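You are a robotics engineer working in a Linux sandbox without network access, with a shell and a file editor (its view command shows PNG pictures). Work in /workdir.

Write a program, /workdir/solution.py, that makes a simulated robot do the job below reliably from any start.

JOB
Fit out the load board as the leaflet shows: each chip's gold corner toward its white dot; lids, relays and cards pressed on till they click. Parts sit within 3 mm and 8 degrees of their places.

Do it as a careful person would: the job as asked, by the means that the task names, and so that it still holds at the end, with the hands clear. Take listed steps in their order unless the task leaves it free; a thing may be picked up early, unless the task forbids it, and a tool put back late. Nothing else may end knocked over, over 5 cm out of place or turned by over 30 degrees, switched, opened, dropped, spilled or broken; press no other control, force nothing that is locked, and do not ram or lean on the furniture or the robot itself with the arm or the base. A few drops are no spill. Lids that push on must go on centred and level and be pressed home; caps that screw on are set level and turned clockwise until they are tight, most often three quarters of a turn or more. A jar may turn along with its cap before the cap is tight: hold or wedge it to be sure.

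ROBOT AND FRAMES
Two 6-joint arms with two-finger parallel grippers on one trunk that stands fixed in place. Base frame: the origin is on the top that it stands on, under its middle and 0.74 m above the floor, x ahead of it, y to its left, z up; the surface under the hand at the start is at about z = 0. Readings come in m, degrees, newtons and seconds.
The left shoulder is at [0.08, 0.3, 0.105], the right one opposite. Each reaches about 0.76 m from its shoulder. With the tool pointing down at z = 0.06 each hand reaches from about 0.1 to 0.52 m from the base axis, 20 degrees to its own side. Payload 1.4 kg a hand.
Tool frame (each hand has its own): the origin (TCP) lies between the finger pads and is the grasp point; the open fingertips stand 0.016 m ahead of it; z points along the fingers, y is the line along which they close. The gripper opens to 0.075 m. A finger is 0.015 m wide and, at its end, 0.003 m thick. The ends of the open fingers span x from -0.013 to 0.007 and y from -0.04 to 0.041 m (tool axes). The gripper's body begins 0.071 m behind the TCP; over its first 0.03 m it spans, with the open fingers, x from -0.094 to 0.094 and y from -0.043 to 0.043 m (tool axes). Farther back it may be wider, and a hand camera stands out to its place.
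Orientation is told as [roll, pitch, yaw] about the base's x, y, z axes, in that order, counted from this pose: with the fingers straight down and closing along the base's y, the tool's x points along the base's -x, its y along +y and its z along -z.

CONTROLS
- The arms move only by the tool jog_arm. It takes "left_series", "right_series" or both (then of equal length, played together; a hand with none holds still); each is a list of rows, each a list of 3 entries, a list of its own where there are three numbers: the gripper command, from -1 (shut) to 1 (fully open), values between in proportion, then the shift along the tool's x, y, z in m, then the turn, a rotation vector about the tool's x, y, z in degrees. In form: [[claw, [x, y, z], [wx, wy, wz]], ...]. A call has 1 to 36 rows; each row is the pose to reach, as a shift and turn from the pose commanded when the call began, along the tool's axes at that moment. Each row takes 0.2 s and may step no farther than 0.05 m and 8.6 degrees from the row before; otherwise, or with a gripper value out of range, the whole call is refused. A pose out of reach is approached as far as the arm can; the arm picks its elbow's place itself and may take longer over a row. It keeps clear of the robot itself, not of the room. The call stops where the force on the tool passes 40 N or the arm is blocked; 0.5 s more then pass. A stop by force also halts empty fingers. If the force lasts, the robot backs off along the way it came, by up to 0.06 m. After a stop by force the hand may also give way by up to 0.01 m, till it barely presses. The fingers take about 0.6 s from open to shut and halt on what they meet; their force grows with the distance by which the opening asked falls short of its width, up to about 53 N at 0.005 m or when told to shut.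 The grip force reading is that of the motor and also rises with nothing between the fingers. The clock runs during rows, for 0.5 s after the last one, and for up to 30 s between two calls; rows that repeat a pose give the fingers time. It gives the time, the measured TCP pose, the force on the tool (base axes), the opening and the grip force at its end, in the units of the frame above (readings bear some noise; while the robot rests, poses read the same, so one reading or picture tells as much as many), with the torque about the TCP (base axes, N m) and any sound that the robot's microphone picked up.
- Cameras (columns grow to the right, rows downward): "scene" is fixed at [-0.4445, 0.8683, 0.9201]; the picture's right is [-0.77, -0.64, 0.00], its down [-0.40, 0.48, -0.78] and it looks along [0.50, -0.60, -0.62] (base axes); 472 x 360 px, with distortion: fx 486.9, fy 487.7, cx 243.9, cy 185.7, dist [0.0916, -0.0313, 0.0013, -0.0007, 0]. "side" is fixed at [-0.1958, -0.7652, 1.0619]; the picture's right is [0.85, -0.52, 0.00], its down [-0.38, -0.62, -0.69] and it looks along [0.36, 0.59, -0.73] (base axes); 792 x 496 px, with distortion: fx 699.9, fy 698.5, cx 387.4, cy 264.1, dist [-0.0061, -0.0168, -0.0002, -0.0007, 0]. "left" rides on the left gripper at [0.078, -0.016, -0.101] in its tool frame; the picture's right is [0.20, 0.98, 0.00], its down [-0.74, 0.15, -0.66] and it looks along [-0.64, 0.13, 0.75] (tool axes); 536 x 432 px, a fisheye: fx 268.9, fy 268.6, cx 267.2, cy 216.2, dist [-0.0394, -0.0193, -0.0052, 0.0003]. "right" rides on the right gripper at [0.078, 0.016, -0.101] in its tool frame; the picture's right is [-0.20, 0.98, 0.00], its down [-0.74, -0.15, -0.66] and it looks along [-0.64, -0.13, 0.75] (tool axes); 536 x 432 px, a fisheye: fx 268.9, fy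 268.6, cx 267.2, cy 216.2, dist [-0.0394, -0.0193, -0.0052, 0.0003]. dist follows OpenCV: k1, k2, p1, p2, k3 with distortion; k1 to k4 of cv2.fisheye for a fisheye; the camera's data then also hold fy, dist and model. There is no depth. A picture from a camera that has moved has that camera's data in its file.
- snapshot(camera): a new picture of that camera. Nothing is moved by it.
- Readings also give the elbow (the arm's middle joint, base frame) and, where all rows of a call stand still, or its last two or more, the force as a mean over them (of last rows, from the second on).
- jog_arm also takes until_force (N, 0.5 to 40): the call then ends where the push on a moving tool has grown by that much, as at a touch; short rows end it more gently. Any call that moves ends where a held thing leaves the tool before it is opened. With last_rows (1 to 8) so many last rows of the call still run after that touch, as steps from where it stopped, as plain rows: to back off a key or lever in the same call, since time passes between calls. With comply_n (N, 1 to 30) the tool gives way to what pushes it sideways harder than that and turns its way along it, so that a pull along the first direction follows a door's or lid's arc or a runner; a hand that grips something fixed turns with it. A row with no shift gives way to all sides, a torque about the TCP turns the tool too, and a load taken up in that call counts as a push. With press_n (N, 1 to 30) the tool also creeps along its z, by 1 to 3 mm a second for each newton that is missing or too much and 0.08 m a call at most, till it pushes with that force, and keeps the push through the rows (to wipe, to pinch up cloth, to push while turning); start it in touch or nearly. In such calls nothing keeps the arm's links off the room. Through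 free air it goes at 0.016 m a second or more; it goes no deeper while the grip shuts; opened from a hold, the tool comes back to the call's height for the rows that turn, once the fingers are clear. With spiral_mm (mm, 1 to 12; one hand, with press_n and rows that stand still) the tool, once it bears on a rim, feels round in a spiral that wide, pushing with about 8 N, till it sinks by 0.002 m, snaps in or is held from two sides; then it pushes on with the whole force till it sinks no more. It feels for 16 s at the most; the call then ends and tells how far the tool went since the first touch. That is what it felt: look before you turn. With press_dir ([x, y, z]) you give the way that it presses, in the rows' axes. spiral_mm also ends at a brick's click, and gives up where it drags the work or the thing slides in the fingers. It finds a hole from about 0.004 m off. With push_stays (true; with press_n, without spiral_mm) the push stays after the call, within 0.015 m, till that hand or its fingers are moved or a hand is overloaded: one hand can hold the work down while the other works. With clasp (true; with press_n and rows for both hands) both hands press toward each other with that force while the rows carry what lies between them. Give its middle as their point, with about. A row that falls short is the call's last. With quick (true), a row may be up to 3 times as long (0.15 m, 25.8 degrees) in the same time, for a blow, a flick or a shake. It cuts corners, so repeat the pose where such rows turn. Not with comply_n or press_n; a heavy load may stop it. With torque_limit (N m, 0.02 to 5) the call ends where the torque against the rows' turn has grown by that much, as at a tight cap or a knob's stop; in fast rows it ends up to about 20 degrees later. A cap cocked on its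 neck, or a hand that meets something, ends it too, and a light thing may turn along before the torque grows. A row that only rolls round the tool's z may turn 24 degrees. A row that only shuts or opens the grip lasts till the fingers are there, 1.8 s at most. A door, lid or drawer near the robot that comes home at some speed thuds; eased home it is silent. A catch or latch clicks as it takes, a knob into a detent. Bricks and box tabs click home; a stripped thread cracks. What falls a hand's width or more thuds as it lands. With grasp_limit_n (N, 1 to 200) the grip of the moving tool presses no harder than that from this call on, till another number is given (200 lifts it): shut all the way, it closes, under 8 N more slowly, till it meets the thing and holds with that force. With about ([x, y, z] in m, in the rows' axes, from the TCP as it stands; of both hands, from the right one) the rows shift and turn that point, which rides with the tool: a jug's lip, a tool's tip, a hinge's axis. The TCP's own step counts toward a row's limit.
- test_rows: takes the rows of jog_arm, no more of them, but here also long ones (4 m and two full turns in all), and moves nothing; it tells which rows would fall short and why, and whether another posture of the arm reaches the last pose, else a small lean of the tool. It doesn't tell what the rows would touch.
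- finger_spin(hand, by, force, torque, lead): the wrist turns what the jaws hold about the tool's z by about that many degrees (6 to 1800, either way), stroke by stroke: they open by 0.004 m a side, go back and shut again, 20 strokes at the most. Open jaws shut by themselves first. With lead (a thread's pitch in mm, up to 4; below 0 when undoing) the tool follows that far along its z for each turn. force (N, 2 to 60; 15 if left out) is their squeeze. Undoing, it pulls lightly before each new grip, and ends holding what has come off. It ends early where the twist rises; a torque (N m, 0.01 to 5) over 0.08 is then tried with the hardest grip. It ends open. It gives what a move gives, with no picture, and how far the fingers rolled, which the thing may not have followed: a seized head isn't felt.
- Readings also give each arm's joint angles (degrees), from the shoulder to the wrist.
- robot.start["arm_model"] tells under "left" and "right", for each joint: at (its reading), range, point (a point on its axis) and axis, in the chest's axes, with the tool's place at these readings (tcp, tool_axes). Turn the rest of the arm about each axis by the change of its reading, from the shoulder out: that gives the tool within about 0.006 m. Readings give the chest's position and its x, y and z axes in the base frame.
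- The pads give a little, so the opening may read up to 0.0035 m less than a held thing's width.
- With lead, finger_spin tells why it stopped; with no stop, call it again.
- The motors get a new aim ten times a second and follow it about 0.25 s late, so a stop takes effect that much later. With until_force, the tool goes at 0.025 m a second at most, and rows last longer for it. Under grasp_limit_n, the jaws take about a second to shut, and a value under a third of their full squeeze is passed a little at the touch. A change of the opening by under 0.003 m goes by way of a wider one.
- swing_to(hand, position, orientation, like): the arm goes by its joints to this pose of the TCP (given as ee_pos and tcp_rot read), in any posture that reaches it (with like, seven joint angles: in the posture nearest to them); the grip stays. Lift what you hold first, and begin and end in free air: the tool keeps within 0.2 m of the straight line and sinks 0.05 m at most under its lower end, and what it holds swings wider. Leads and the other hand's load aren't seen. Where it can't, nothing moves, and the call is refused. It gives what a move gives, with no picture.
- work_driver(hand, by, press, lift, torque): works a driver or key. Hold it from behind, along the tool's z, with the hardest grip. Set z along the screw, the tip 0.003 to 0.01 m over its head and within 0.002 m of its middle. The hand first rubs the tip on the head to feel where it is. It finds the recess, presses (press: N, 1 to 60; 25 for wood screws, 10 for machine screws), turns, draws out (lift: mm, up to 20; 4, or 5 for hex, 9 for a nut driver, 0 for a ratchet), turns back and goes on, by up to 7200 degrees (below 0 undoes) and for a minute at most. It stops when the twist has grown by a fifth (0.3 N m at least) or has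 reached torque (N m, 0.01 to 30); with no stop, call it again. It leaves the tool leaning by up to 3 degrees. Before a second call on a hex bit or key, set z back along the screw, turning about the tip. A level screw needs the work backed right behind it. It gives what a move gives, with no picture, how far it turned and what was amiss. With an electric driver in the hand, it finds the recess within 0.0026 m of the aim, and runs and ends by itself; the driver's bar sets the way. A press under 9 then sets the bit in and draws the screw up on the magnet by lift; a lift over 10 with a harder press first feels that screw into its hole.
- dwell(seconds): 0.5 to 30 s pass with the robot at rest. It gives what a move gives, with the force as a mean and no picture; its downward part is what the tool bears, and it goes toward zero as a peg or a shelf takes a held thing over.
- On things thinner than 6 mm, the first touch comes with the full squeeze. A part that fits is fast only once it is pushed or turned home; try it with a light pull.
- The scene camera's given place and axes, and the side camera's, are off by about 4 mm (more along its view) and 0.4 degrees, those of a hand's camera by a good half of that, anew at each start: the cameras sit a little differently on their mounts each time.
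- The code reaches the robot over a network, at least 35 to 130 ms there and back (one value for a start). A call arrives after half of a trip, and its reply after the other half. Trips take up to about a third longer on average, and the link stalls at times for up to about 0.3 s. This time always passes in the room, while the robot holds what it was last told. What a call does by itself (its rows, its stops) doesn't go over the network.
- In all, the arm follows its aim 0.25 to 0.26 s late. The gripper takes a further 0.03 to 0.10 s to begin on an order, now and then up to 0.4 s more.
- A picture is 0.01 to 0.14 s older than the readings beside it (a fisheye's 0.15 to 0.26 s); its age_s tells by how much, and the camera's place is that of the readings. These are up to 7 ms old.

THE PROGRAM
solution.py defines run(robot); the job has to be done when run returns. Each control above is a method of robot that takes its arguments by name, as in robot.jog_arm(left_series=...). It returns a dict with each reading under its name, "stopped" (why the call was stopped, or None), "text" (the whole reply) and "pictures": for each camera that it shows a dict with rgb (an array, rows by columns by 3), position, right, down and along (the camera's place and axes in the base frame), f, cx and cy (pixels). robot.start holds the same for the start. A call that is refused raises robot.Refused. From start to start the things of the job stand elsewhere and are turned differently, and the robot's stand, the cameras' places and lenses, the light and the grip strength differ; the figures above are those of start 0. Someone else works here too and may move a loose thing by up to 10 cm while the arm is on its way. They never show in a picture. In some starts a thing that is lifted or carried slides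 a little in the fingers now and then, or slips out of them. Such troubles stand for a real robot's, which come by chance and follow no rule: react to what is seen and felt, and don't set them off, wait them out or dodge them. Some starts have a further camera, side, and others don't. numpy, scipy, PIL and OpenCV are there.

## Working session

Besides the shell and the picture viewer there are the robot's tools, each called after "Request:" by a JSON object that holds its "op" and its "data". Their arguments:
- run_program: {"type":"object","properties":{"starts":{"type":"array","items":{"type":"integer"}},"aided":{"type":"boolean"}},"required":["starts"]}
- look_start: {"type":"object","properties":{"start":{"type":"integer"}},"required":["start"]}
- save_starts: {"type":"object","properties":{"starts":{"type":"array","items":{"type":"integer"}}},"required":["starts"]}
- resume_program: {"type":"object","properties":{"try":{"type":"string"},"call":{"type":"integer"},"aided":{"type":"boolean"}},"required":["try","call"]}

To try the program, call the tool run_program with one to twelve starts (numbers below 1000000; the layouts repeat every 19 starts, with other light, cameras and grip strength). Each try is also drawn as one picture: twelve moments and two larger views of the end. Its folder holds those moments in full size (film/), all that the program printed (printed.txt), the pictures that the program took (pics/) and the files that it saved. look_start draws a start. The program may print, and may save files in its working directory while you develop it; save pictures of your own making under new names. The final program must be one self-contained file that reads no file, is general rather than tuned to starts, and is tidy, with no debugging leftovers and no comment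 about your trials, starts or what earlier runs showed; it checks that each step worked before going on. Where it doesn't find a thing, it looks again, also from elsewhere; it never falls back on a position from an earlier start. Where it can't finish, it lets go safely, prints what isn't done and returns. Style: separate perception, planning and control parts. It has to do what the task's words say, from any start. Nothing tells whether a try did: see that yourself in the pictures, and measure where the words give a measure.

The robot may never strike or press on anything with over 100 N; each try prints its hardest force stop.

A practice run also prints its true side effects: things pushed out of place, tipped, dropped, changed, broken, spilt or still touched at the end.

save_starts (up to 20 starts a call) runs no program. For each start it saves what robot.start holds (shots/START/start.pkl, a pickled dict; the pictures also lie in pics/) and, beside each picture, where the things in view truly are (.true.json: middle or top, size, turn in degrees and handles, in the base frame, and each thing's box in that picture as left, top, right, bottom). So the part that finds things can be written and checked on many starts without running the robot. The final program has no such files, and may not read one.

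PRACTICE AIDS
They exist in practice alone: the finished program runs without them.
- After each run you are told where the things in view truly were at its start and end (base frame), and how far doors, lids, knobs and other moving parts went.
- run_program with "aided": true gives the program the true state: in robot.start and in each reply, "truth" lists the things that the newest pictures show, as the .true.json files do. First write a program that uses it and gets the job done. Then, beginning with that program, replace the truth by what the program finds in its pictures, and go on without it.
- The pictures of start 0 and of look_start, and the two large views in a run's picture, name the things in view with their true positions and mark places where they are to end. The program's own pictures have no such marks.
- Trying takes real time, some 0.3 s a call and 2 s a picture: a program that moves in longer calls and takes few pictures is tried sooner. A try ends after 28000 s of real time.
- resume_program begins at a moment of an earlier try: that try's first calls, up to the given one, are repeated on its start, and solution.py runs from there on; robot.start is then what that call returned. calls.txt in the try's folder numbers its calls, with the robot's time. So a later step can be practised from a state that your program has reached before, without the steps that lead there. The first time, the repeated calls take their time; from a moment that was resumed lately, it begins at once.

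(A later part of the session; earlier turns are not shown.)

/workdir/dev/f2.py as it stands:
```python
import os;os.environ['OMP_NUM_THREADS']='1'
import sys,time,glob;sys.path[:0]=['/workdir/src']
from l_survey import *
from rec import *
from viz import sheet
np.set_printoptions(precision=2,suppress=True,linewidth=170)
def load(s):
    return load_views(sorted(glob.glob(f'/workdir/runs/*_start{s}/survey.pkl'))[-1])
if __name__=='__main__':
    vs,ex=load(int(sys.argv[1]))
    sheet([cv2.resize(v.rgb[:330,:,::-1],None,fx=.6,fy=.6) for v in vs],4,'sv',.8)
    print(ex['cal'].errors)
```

```bash
cd /workdir/dev; cat f5.py | head -40; (time timeout 560 python g1.py) 2>&1 | cut -c1-700
```

```text
from f2 import *
from base import truth
import json
KINDS=[BLOCK,NEST,CHIP,LID,SINK,ORANGE_RELAY,WHITE_RELAY,RED_CARD,YELLOW_CARD]
TN={'chip':'set-up chip','red card':'red plug-in card','yellow card':'yellow plug-in card'}
def alltruth(s):
    T=[]
    for f in glob.glob(f'/workdir/shots/{s}/pics/*.true.json'):
        for t in json.load(open(f))['things']:
            if not any(u['name']==t['name'] and norm(np.array(u['centre'])-t['centre'])<.003 for u in T): T.append(t)
    return T
def one(s):
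    vs,ex=load_views(f'sv/{s}.pkl');cal=ex['cal'];vs=[v for v in vs if cal.knows(v.hand)]
    t=time.time();tr=find_tray(vs,cal.board);T=alltruth(s);out=f'{s} tray {tr.quality:.2f}'
    others=[(BOARD,cal.board),(TRAY,tr.pose)];R=[];su=Surroundings()
    for v in vs: su.add(v,others)
    area=su.open_area()
    for k in KINDS:
        n=sum(st.kind is k for st in STEPS);ms=find_parts(k,vs,cal.board,tr.pose,area,n,others)
        tt=np.array([u['centre'] for u in T if u['name']==TN.get(k.name,k.name)]).reshape(-1,3)*1000
        for i,m in enumerate(ms):
            c=apply(m.pose,k.shape.middle());d=tt-c;d=d[norm(d).argmin()] if len(d) else np.ones(3)*99;R.append((k,i<n,m,d))
    off=np.median([d for k,ok,m,d in R if norm(d)<25],0)*(1,1,0)
    for k in KINDS:
        out+=' | '+k.name[:3]+k.name[-1]
        for kk,ok,m,d in R:
            if kk is k: e=norm(d-off);out+=' %s%.2f'%('' if ok else '/',m.quality)+('' if (e<6 if ok else e>20) else '(!%d)'%e)
    print(out,round(time.time()-t),'s',flush=True)
    su=Surroundings();known=others+[(k.shape,m.pose) for k,ok,m,d in R]
    for v in vs: su.add(v,known)
    pickle.dump((su,known),open(f'sv/su{s}.pkl','wb'))
    pickle.dump((tr,[(k.name,ok,m) for k,ok,m,d in R]),open(f'sv/found{s}.pkl','wb'))
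if __name__=='__main__':
    from multiprocessing import Pool
    Pool(2).map(one,[int(a) for a in sys.argv[1:]] or range(19),1)
1 board [292. -24.] 45 s: blo l0.6(0/0,g16) | blo l0.9(7/7,g16) | nes l0.5(0/0,g16) | nes l0.6(7/7,g16) | chi r1.6(7/7,g16) | chi r1.4(0/0,g16) r1.9(0/0,g16)[24s] | lid l1.5(14/14,g16) | lid l0.8(7/7,g16) | sin r0.5(0/0,g16) | sin r0.5(0/0,g16) | rel r0.5(7/7,g16) | rel r0.4(0/0,g16) | rel r0.4(0/0,g16) | rel r0.8(15/14,g16) | car r1.2(7/7,g16) l5.7(37/45,g16)[6s] | car l1.0(6/7,g16) r4.7(37/45,g16)[5s]
2 board [ 290. -128.] 57 s: blo l1.3(15/14,g16) | blo r0.7(0/0,g16) | nes r0.7(7/7,g16) | nes r2.9(29/29,g16) | chi r1.4(0/0,g16) r1.9(0/0,g16)[29s] | chi r1.6(7/7,g16) | lid l1.5(6/7,g16) | lid r1.4(14/14,g16) | sin r0.5(0/0,g16) | sin r1.8(15/14,g16) | rel r0.4(0/0,g16) | rel r0.4(0/0,g16) | rel r0.4(0/0,g16) | rel r0.4(0/0,g16) | car NONE@544,-484[14s] | car r1.1(7/7,g16) r4.7(37/45,g16)[4s]
3 board [282. 178.] 19 s: blo l0.7(0/0,g16) | blo l0.6(0/0,g16) | nes l0.6(0/0,g16) | nes l0.6(0/0,g16) | chi l1.5(7/7,g16) | chi l1.9(15/14,g16) | lid l1.4(7/7,g16) | lid l0.6(0/0,g16) | sin l0.5(0/0,g16) | sin l0.7(7/7,g16) | rel l2.2(30/29,g16) | rel l0.4(0/0,g16) | rel l0.4(0/0,g16) | rel r0.8(14/14,g16) | car r0.9(7/7,g16) l4.5(44/37,g16)[4s] | car r0.8(1/0,g16) r6.0(29/52,g16)[5s]
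0 board [283.  74.] 129 s: blo l0.6(0/0,g16) | blo l0.6(0/0,g16) | nes l0.5(0/0,g16) | nes l0.5(0/0,g16) | chi r1.4(0/0,g16) l1.9(0/0,g16)[26s] | chi r1.3(0/0,g16) | lid NONE@526,392[40s] | lid l0.9(0/0,g16) | sin l0.5(0/0,g16) | sin r0.7(7/7,g16) | rel l0.5(7/7,g16) | rel r0.8(14/14,g16) | rel r0.5(7/7,g16) | rel NONE@559,-148[24s] | car NONE@143,-292[21s] | car l0.7(0/0,g16) r7.2(29/52,g6)[8s]
4 board [281. 378.] 45 s: blo l0.6(0/0,g16) | blo l1.5(15/14,g16) | nes l2.9(22/22,g16) l0.5(0/0,g16)[3s] | nes l2.2(14/14,g16) | chi l2.6(0/0,g16) | chi l1.5(7/7,g16) | lid l0.6(0/0,g16) | lid l4.1(37/37,g16) l0.7(0/0,g16)[11s] | sin l0.5(0/0,g16) | sin l1.0(15/14,g16) | rel l0.4(0/0,g16) | rel l0.3(0/0,g16) l5.8(37/52,g16)[9s] | rel l0.3(0/0,g16) l6.9(37/52,g16)[8s] | rel l0.4(0/0,g16) | car l1.6(0/0,g16) l5.1(37/45,g16) | car l5.3(35/45,g16)
5 board [296. 278.] 67 s: blo l0.9(7/7,g16) | blo l0.8(0/0,g16) | nes l0.5(0/0,g16) | nes l0.5(0/0,g16) | chi l1.6(8/7,g16) | chi l1.5(6/7,g16) | lid l2.6(22/22,g16) | lid NONE@64,433[40s] | sin l1.5(22/22,g16) | sin l1.1(15/14,g16) | rel l2.0(30/29,g16) | rel l1.4(7/7,g16) | rel l0.4(0/0,g16) | rel l0.4(0/0,g16) | car NONE@179,16[10s] | car l2.0(23/22,g16) r9.0(29/52,g16)[6s]
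6 board [276. 177.] 32 s: blo l0.6(0/0,g16) | blo l0.6(0/0,g16) | nes l2.6(22/22,g16) | nes l0.5(0/0,g16) | chi l1.9(15/14,g16) | chi l1.5(6/7,g16) | lid l0.7(0/0,g16) | lid l0.7(0/0,g16) | sin l0.5(0/0,g16) | sin l0.5(0/0,g16) | rel r2.8(37/37,g16) l0.4(0/0,g16)[7s] | rel l0.4(0/0,g16) | rel r1.3(22/22,g16) | rel l0.4(0/0,g16) | car l0.9(7/7,g16) l4.5(44/37,g16)[3s] | car NONE@412,-93[10s]
8 board [ 281. -121.] 44 s: blo l0.7(7/7,g16) | blo l1.6(15/14,g16) | nes l0.6(7/7,g16) | nes r0.5(0/0,g16) | chi r1.4(0/0,g16) r1.9(0/0,g16)[27s] | chi r1.6(7/7,g16) | lid r0.6(0/0,g16) | lid l1.8(14/14,g16) | sin l0.7(7/7,g16) | sin r0.5(0/0,g16) | rel r0.4(0/0,g16) | rel r0.8(15/14,g16) | rel r0.4(0/0,g16) | rel r0.6(7/7,g16) | car r1.1(7/7,g16) l5.7(29/52,g16)[5s] | car r0.8(7/7,g16) r4.5(44/37,g16)[3s]
7 board [277.  76.] 53 s: blo l0.8(0/0,g16) | blo l0.8(0/0,g16) | nes l2.5(23/22,g16) l0.5(0/0,g16)[6s] | nes l0.5(0/0,g16) | chi r1.4(0/0,g16) l1.9(0/0,g16)[27s] | chi r1.3(1/0,g16) | lid l0.6(0/0,g16) | lid l0.8(0/0,g16) | sin r1.0(14/14,g16) | sin r0.5(1/0,g16) | rel l0.7(7/7,g16) | rel l0.5(7/7,g16) | rel l0.4(0/0,g16) | rel r0.4(0/0,g16) | car l1.0(6/7,g16) l4.5(44/37,g16)[4s] | car l1.9(12/0,g6) r5.2(37/45,g16)[5s]
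10 board [295. 172.] 19 s: blo l0.6(0/0,g16) | blo l0.6(0/0,g16) | nes l0.5(0/0,g16) | nes l0.5(0/0,g16) | chi l2.2(14/14,g16) | chi l1.5(7/7,g16) | lid l2.2(22/22,g16) | lid l0.7(0/0,g16) | sin l1.7(22/22,g16) | sin l0.5(0/0,g16) | rel l0.4(0/0,g16) | rel r2.3(30/29,g16) | rel l0.4(0/0,g16) | rel r2.0(30/29,g16) | car l1.0(7/7,g16) l4.6(44/37,g16)[3s] | car l4.2(37/37,g16) r6.2(29/52,g16)[6s]
9 board [292. 174.] 44 s: blo l2.3(22/22,g16) | blo l0.6(0/0,g16) | nes l0.7(7/7,g16) | nes NONE@111,421[16s] | chi l1.6(7/7,g16) | chi l2.4(15/14,g16) | lid l1.0(7/7,g16) | lid l0.7(0/0,g16) | sin l0.5(0/0,g16) | sin l0.9(0/0,g16) | rel l0.5(8/7,g16) | rel l1.3(22/22,g16) | rel NONE@403,-190[11s] | rel l0.4(0/0,g16) | car l4.7(36/45,g16) | car NONE@517,-79[6s]
12 board [249. 225.] 25 s: blo l0.6(0/0,g16) | blo l0.9(0/0,g16) | nes l0.5(0/0,g16) | nes l0.5(0/0,g16) | chi l1.4(7/7,g16) | chi l1.4(0/0,g16) | lid l0.9(0/0,g16) | lid l0.8(0/0,g16) | sin l1.0(15/14,g16) | sin l0.8(7/7,g16) | rel r2.0(30/29,g16) l0.4(0/0,g16) | rel l0.4(0/0,g16) | rel l0.4(0/0,g16) | rel l1.3(22/22,g16) | car l3.2(1/0,g10) l5.4(44/37,g16)[8s] | car l5.1(37/37,g16) r5.9(29/52,g16)[6s]
11 board [301. -26.] 58 s: blo l0.6(0/0,g16) | blo l0.9(7/7,g16) | nes l0.5(0/0,g16) | nes l0.8(7/7,g16) | chi r1.4(0/0,g16) l2.0(0/0,g16)[32s] | chi r1.5(7/7,g16) | lid l0.6(0/0,g16) | lid l1.8(22/22,g16) | sin r0.7(7/7,g16) | sin l1.0(15/14,g16) | rel r2.5(30/29,g16) r0.5(7/7,g16)[9s] | rel l0.9(7/7,g16) | rel r0.4(0/0,g16) | rel r0.4(0/0,g16) | car r0.7(0/0,g16) l5.4(37/45,g16)[5s] | car r1.0(6/7,g16) r4.5(44/37,g16)[3s]
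14 board [283. 378.] 13 s: blo l0.6(0/0,g16) | blo l0.6(0/0,g16) | nes l0.5(0/0,g16) | nes l2.4(30/29,g16) l0.5(0/0,g16) | chi l1.9(0/0,g16) | chi l1.3(0/0,g16) | lid l0.6(0/0,g16) | lid l2.7(29/29,g16) | sin l0.5(0/0,g16) | sin l0.7(7/7,g16) | rel l0.4(0/0,g16) | rel l0.4(0/0,g16) | rel l0.4(0/0,g16) | rel l0.6(7/7,g16) | car l9.1(7/30,g6) l5.1(37/45,g16)[3s] | car l1.6(12/14,g16) l4.9(44/37,g16)
15 board [305. 171.] 13 s: blo l2.0(22/22,g16) | blo l1.5(14/14,g16) | nes l2.4(15/14,g16) | nes l0.7(7/7,g16) | chi l1.9(15/14,g16) | chi l2.8(22/22,g16) | lid l0.7(0/0,g16) | lid l0.6(0/0,g16) | sin l0.5(0/0,g16) | sin l0.7(0/0,g16) | rel l0.8(14/14,g16) | rel l2.0(30/29,g16) | rel r2.5(30/29,g16) | rel l0.5(0/0,g16) | car r0.9(8/7,g16) l5.4(44/37,g16)[3s] | car r5.2(28/52,g16)
16 board [284. 379.] 19 s: blo l1.8(23/22,g16) | blo l0.6(0/0,g16) | nes l5.3(45/45,g16) l0.5(0/0,g16)[6s] | nes l0.6(8/7,g16) | chi l2.7(0/0,g16) | chi l1.5(6/7,g16) | lid l0.8(6/7,g16) | lid l0.6(0/0,g16) | sin l0.6(0/0,g16) | sin l1.0(14/14,g16) | rel l0.4(0/0,g16) | rel l0.5(7/7,g16) | rel l0.4(0/0,g16) | rel l0.5(0/0,g16) | car l0.7(8/7,g16) | car l2.2(1/0,g16) l5.7(37/45,g16)[3s]
13 board [287. -74.] 63 s: blo l0.7(0/0,g16) | blo r1.2(7/7,g16) | nes l0.6(0/0,g16) | nes l2.8(0/0,g16) | chi r1.4(0/0,g16) r1.9(0/0,g16)[28s] | chi r1.6(7/7,g16) | lid l1.1(0/0,g16) | lid r0.6(0/0,g16) | sin r0.5(0/0,g16) | sin r0.5(0/0,g16) | rel r1.8(22/22,g16) | rel NONE@104,-380[17s] | rel r0.4(0/0,g16) | rel r1.8(22/22,g16) r0.4(0/0,g16)[4s] | car r0.8(1/0,g16) l5.1(37/45,g16)[7s] | car r4.4(35/45,g16)
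17 board [293. 374.] 42 s: blo l1.1(0/0,g16) | blo l0.6(0/0,g16) | nes l0.5(0/0,g16) | nes l0.6(7/7,g16) | chi l2.6(0/0,g16) | chi l1.5(6/7,g16) | lid l1.3(14/14,g16) | lid l1.9(7/7,g16) | sin l1.3(7/7,g16) | sin l0.5(0/0,g16) | rel l0.4(0/0,g16) | rel NONE@259,-228[23s] | rel l0.6(7/7,g16) | rel l0.5(7/7,g16) l4.9(45/45,g16) l0.4(0/0,g16)[5s] | car l0.7(0/0,g16) l5.1(37/45,g16) | car l5.5(36/45,g16)
18 board [282. -32.] 59 s: blo l0.6(0/0,g16) | blo l0.7(7/7,g16) | nes l0.5(0/0,g16) | nes l0.7(7/7,g16) | chi r1.6(7/7,g16) | chi r1.4(0/0,g16) r1.9(0/0,g16)[28s] | lid l0.8(0/0,g16) | lid l3.0(22/22,g16)[11s] | sin r0.6(0/0,g16) | sin r0.5(0/0,g16) | rel r0.4(0/0,g16) | rel r0.4(0/0,g16) | rel r0.5(7/7,g16) | rel r0.4(0/0,g16) | car r1.0(1/0,g16) l5.3(44/37,g16)[6s] | car r0.9(16/7,g16) r4.5(44/37,g16)[5s]

real	7m15.059s
user	13m32.236s
sys	0m2.520s
```

```bash
cd /workdir/dev; python g2.py 0,526,392 0,559,-148 0,143,-292 2,544,-484 5,64,433 5,179,16 2>&1 | cut -c1-260
```

```text
== 0 socket lid [526.08 392.85   5.6 ] zaxis [-0. -0.  1.] x [0.98 0.18 0.  ] rise 16.0
l 0 52:H-29 45:H-20 37:H-25 30:H-29 22:H-32 15:H-35 7:H-35 0:J2 7:J2 14:J3 22:J3 29:J3 37:J3 44:J3 52:J3
l 1 52:J5 44:J5 37:J5 29:J5 22:J5 14:J5 7:J5 0:J5 7:J5 15:J5 22:J5 30:J5 37:J5 45:J5 52:J5
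l 2 52:J3 45:H-209L-156 37:H-188L-139 30:H-159L-106 22:H-139L-20 15:H-119 7:H-97 0:H-83 7:H-63 14:H-35 22:J3'' 29:J3'' 37:J3' 44:J3 52:J3
l 3 52:J3 44:J3' 37:J3'' 29:J3'' 22:J3'' 14:H-105 7:H-126 0:H-144L-99 7:H-156L-121 15:H-169L-142 22:H-184L-166 30:H-202L-194 37:H-215L-216 45:H-231L-249 52:J3
== 0 orange relay [ 559.44 -148.46   14.28] zaxis [-0.01 -0.    1.  ] x [0.59 0.81 0.  ] rise 32.155349253302504
r 0 52:H-27 45:H-18 37:H-74 30:H-95 22:H-160L-57 15:J2 7:J2 0:J2 7:J2 14:J3 22:J3 29:J3 37:J3 44:J3 52:J3
r 1 52:J3 44:J3 37:J5 29:J5 22:J5 14:J5 7:J5 0:J5 7:J5 15:J5 22:J5 30:J5 37:J5 45:J5 52:J5
r 2 52:J3 44:J3 37:J3 29:J3 22:J3 14:J3 7:J2 0:J5 7:J5 15:J5 22:J5 30:J5 37:J5 45:J5 52:J5
r 3 52:H-127L-7 45:H-129L-28 37:H-131L-59 30:H-133L-94 22:H-139L-130 15:J2 7:J2 0:J2 7:J2 14:J2 22:J3 29:J3 37:J3 44:J3 52:J3
== 0 red card [ 143.35 -292.91    2.08] zaxis [0.79 0.6  0.15] x [-0.6  0.8 -0. ] rise 18.155480719604828
l 0 51:H-40 44:J2 36:J2 29:J2 21:J2 14:J2 6:J2 0:J2 8:J2 15:J2 23:J2 30:J3 38:J3 45:J3 53:J3
l 1 53:J3 45:J3 38:J3 30:J3 23:J3 15:J2 8:J2 0:J2 6:J2 14:J2 21:J2 29:J2 36:H-10 44:H-23 51:J5
r 0 51:J5 44:J5 36:J5 29:J5 21:J5 14:J5 6:J5 0:J5 8:J5 15:R-36 23:R-38 30:R-42 38:R-41 45:H-22L-12R-41 53:H-44L-34R-41
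r 1 53:J5 45:H-75R-42 38:H-53R-30 30:H-33R-27 23:H-13R-21 15:R-24 8:R-33 0:R-36 6:R-31 14:R-23 21:R-13 29:R-4 36:H-10 44:H-23 51:H-37L-20
== 2 red card [ 544.63 -484.59    4.09] zaxis [0.31 0.94 0.14] x [-0.95  0.32 -0.  ] rise 16.0
r 0 52:J3 44:J2 37:J2 29:J2 22:J2 14:J2 7:J2 0:J2 7:J2 15:J2 22:J2 30:J2 37:J2 45:J2 52:J3
r 1 52:J3 45:J2 37:J2 30:J2 22:J2 15:J2 7:J2 0:J2 7:J2 14:J2 22:J2 29:J2 37:J2 44:J2 52:J2
== 5 socket lid [ 64.08 433.67   5.35] zaxis [-0.  0.  1.] x [0.86 0.51 0.  ] rise 16.0
l 0 52:J0 45:R-25 37:R-24 30:R-25 22:R-25 15:R-24 7:R-22 0:R-21 7:R-22 14:R-23 22:R-24 29:R-23 37:R-23 44:H-10R-23 52:H-24L-2R-22
l 1 52:J5 44:J5 37:J5 29:J5 22:J5 14:J5 7:J5 0:R-28 7:R-30 15:R-31 22:J0 30:J0 37:J0 45:J0 52:J0
l 2 52:H-44R-30 44:H-22R-29 37:H0R-28 29:R-25 22:R-22 14:R-19 7:R-16 0:R-12 7:R-9 15:R-9 22:R-8 30:R-7 37:R-6 45:H-11R-4 52:H-25R-3
l 3 52:J5 45:J5 37:J5 30:J5 22:J5 15:J5 7:J5 0:J5 7:J5 14:R-34 22:R-38 29:R-39 37:R-40 44:H-10R-41 52:H-24R-41
== 5 red card [179.05  16.22  12.14] zaxis [ 0.51 -0.85 -0.13] x [0.86 0.5  0.1 ] rise 26.883101310097842
l 0 52:J5 45:J5 37:J5 30:J5 23:J5 15:J5 9:J5 5:J5 9:J5 16:J5 23:J5 30:J5 38:J5 45:J5 52:J5
l 1 52:H-10 45:okinf 38:okinf 30:okinf 23:okinf 16:okinf 9:okinf 5:okinf 9:okinf 15:J3'' 23:J3 30:J3 37:J3 45:J3 52:J3
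r 0 52:H-36 45:H-21'' 37:okinf 30:okinf 23:okinf 15:okinf 9:okinf 5:okinf 9:okinf 16:okinf 23:okinf 30:J3'' 38:J3 45:J3 52:J3
r 1 52:J5 45:J5 38:J5 30:J5 23:J5 16:J5 9:J5 5:J5 9:J5 15:okinf 23:okinf 30:okinf 37:okinf 45:H-14 52:H-27L-27
```

View /workdir/v/sv.png

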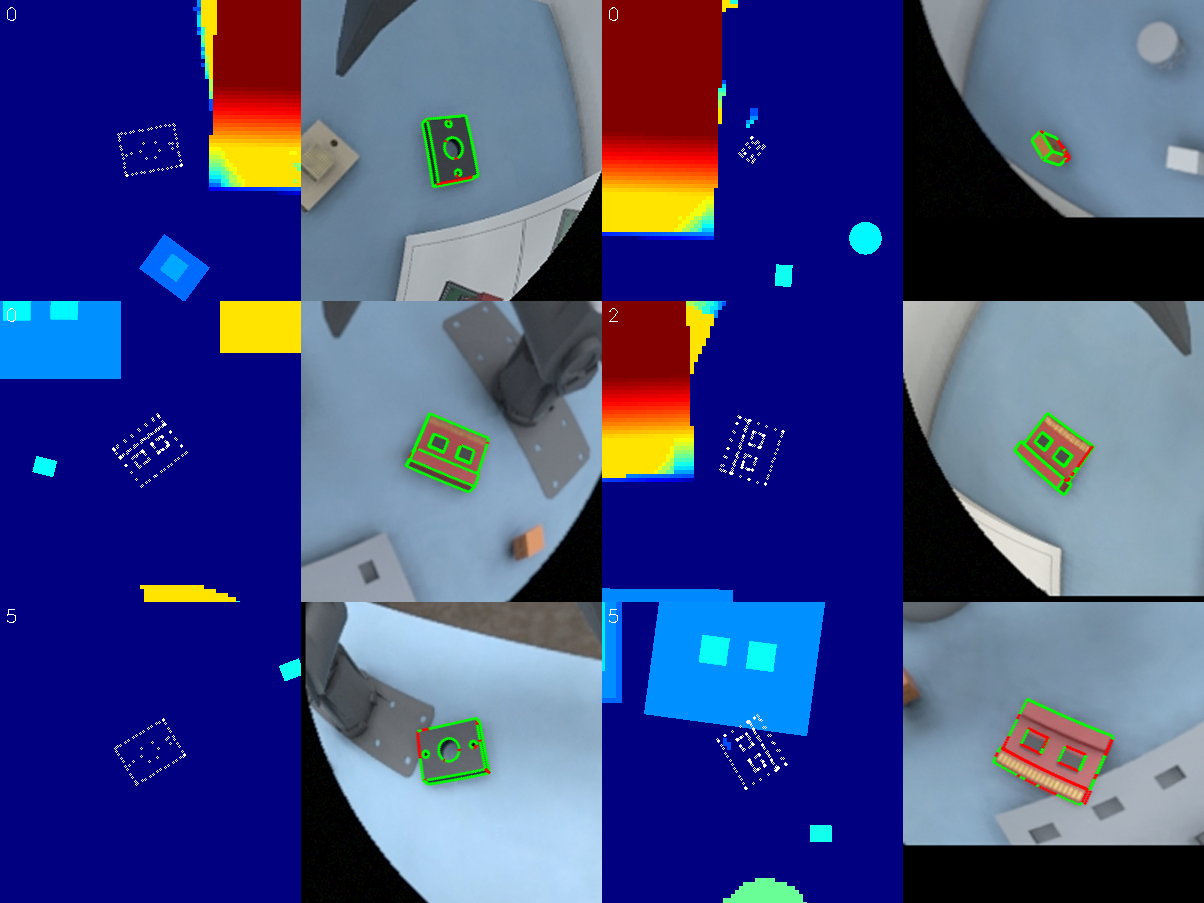

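```bash
cd /workdir/dev; python g2.py 6,412,-93 9,111,421 9,403,-190 9,517,-79 13,104,-380 17,259,-228 2>&1 | cut -c1-230
```

```text
== 6 yellow card [412.15 -93.12  11.57] zaxis [-1.   -0.07 -0.01] x [ 0.07 -1.   -0.02] rise 23.825229380549214
l 0 52:H-22 45:H-2 37:okinf 30:okinf 22:okinf 15:J2 7:J2 1:J2 7:J2 14:J2 22:J3 29:J3 37:J3 44:J3 52:J3
l 1 52:J3 44:J3 37:J3 29:J3 22:J3 14:J3 7:J2 1:J5 7:J5 15:J5 22:J5 30:H-6 37:H-19 45:J5 52:J5
r 0 52:H-22 45:H-2 37:okinf 30:okinf 22:okinf 15:okinf 7:okinf 1:okinf 7:okinf 14:J3' 22:J3 29:J3 37:J3 44:J3 52:J3
r 1 52:J5 44:J5 37:J5 29:J5 22:J5 14:J5 7:J5 1:J5 7:J5 15:J5 22:J5 30:J5 37:J5 45:J5 52:J5
== 9 chip nest [111.97 421.01   7.81] zaxis [0. 0. 1.] x [ 1.   -0.06 -0.  ] rise 16.0
l 0 52:J5 44:J5 37:R-22 29:R-18 22:R-15 14:R-12 7:R-8 0:R-3 7:R-3 15:R-4 22:R-5 30:R-5 37:H-1R-5 45:H-16R-5 52:H-26L-2R-4
l 1 52:J5 45:J5 37:J5 30:J5 22:J5 15:R-15 7:R-18 0:R-20 7:R-22 14:R-27 22:R-31 29:R-33 37:R-34 44:H-8R-34 52:H-22R-33
== 9 orange relay [ 403.4  -190.72    7.53] zaxis [-0.41 -0.91 -0.01] x [ 0.01  0.   -1.  ] rise 25.265684037122128
l 0 52:H-11 44:J2 37:J2 29:J2 22:J2 14:J2 7:J2 0:J2 7:J2 15:J2 22:J3 30:J3 37:J3 45:J3 52:J3
l 1 52:J3 45:J3 37:J3 30:J3 22:J3 15:J2 7:J2 0:J2 7:J2 14:J2 22:J2 29:J2 37:H-8 44:H-21L-4 52:H-35L-52
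r 0 52:J5 44:J5 37:J5 29:J5 22:J5 14:J5 7:J5 0:J5 7:J5 15:J5 22:J5 30:J5 37:J5 45:H-93L-17 52:H-108L-48
r 1 52:H-97 45:H-75 37:H-57 30:H-40 22:H-22 15:H-7 7:ok0.5 0:ok0.5 7:ok0.6 14:ok0.6 22:J3'' 29:J3 37:J3 44:J3 52:J3
== 9 yellow card [517.31 -79.24   3.82] zaxis [-0.99 -0.02  0.16] x [ 0.02 -1.    0.  ] rise 16.730504192757525
l 0 50:H-21 43:H-7 35:H-18 28:J2 20:J2 13:J2 5:J2 1:J2 9:J2 16:J3 24:J3 31:J3 39:J3 46:J3 54:J3
l 1 54:J3 46:J3 39:J5 31:J5 24:J5 16:J5 9:J5 1:J5 5:J5 13:J5 20:J5 28:J5 35:J5 43:J5 50:J5
r 0 50:H-21 43:H-7 35:H-18 28:H-28 20:H-56 13:H-87L-24 5:H-117L-78 1:J2 9:J2 16:J3 24:J3 31:J3 39:J3 46:J3 54:J3
r 1 54:J5 46:J5 39:J5 31:J5 24:J5 16:J5 9:J5 1:J5 5:J5 13:J5 20:J5 28:J5 35:J5 43:J5 50:J5
== 13 white relay [ 104.94 -380.16   15.22] zaxis [ 0. -0.  1.] x [-0.83  0.56  0.  ] rise 16.0
r 0 52:J5 45:J5 37:J5 30:J5 22:J5 15:J5 7:J5 0:J5 7:R-36 14:R-43 22:J0 29:J0 37:J0 44:J0 52:J0
r 1 52:J0 44:J0 37:R-43 29:R-34 22:R-23 14:R-24 7:R-33 0:R-35 7:R-32 15:R-26 22:R-18 30:R-16 37:L-9R-17 45:H-11L-52R-17 52:H-26L-79R-18
r 2 52:J5 44:J5 37:J5 29:R-21 22:R-22 14:R-21 7:R-22 0:R-22 7:R-24 15:R-24 22:R-25 30:R-26 37:R-26 45:R-26 52:H-10R-27
r 3 52:J5 45:J5 37:J5 30:J5 22:J5 15:J5 7:R-24 0:R-25 7:R-24 14:R-21 22:R-20 29:R-21 37:H-4R-21 44:H-19R-19 52:H-35R-23
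== 17 white relay [ 259.14 -228.46   15.34] zaxis [-0.  0.  1.] x [ 0.01  1.   -0.  ] rise 100.57728592146873
l 0 52:J5 44:J5 37:J5 29:J5 22:J5 14:J5 7:J5 0:J5 7:J5 15:J5 22:J5 30:J5 37:J5 45:J5 52:J5
l 1 52:H-58 45:H-44 37:H-40 30:H-36 22:J2 15:J2 7:J2 0:J2 7:J2 14:J3 22:J3 29:J3 37:J3 44:J3 52:J3
l 2 52:J3 44:J3 37:J3 29:J3 22:J3 14:J2 7:J2 0:J2 7:J2 15:J2 22:J2 30:J2 37:J2 45:R-8 52:H-10R-14
l 3 52:J2 45:J2 37:J2 30:J2 22:J2 15:J2 7:J2 0:J2 7:J2 14:J2 22:J3 29:J3 37:J3 44:J3 52:J3
r 0 52:H-85 44:H-65 37:H-47 29:H-29 22:H-24 14:H-26 7:H-27 0:H-26 7:H-33 15:H-40 22:H-47 30:H-55 37:H-68L-2 45:H-81L-3 52:H-95L-29
r 1 52:J5 45:J5 37:J5 30:J5 22:J5 15:H-30 7:H-28 0:H-26 7:H-33 14:H-40 22:H-47 29:H-55 37:H-68 44:H-81L-24 52:H-95L-62
r 2 52:J5 44:J5 37:J5 29:J5 22:J5 14:J5 7:J5 0:J5 7:J5 15:J5 22:J5 30:J5 37:J5 45:J5 52:J5
r 3 52:H0R-26 45:H-9R-16 37:H-14 30:H-18 22:H-22 15:H-24 7:H-26 0:H-26 7:H-32 14:H-40 22:H-47 29:H-55 37:H-63 44:J3 52:J3
```

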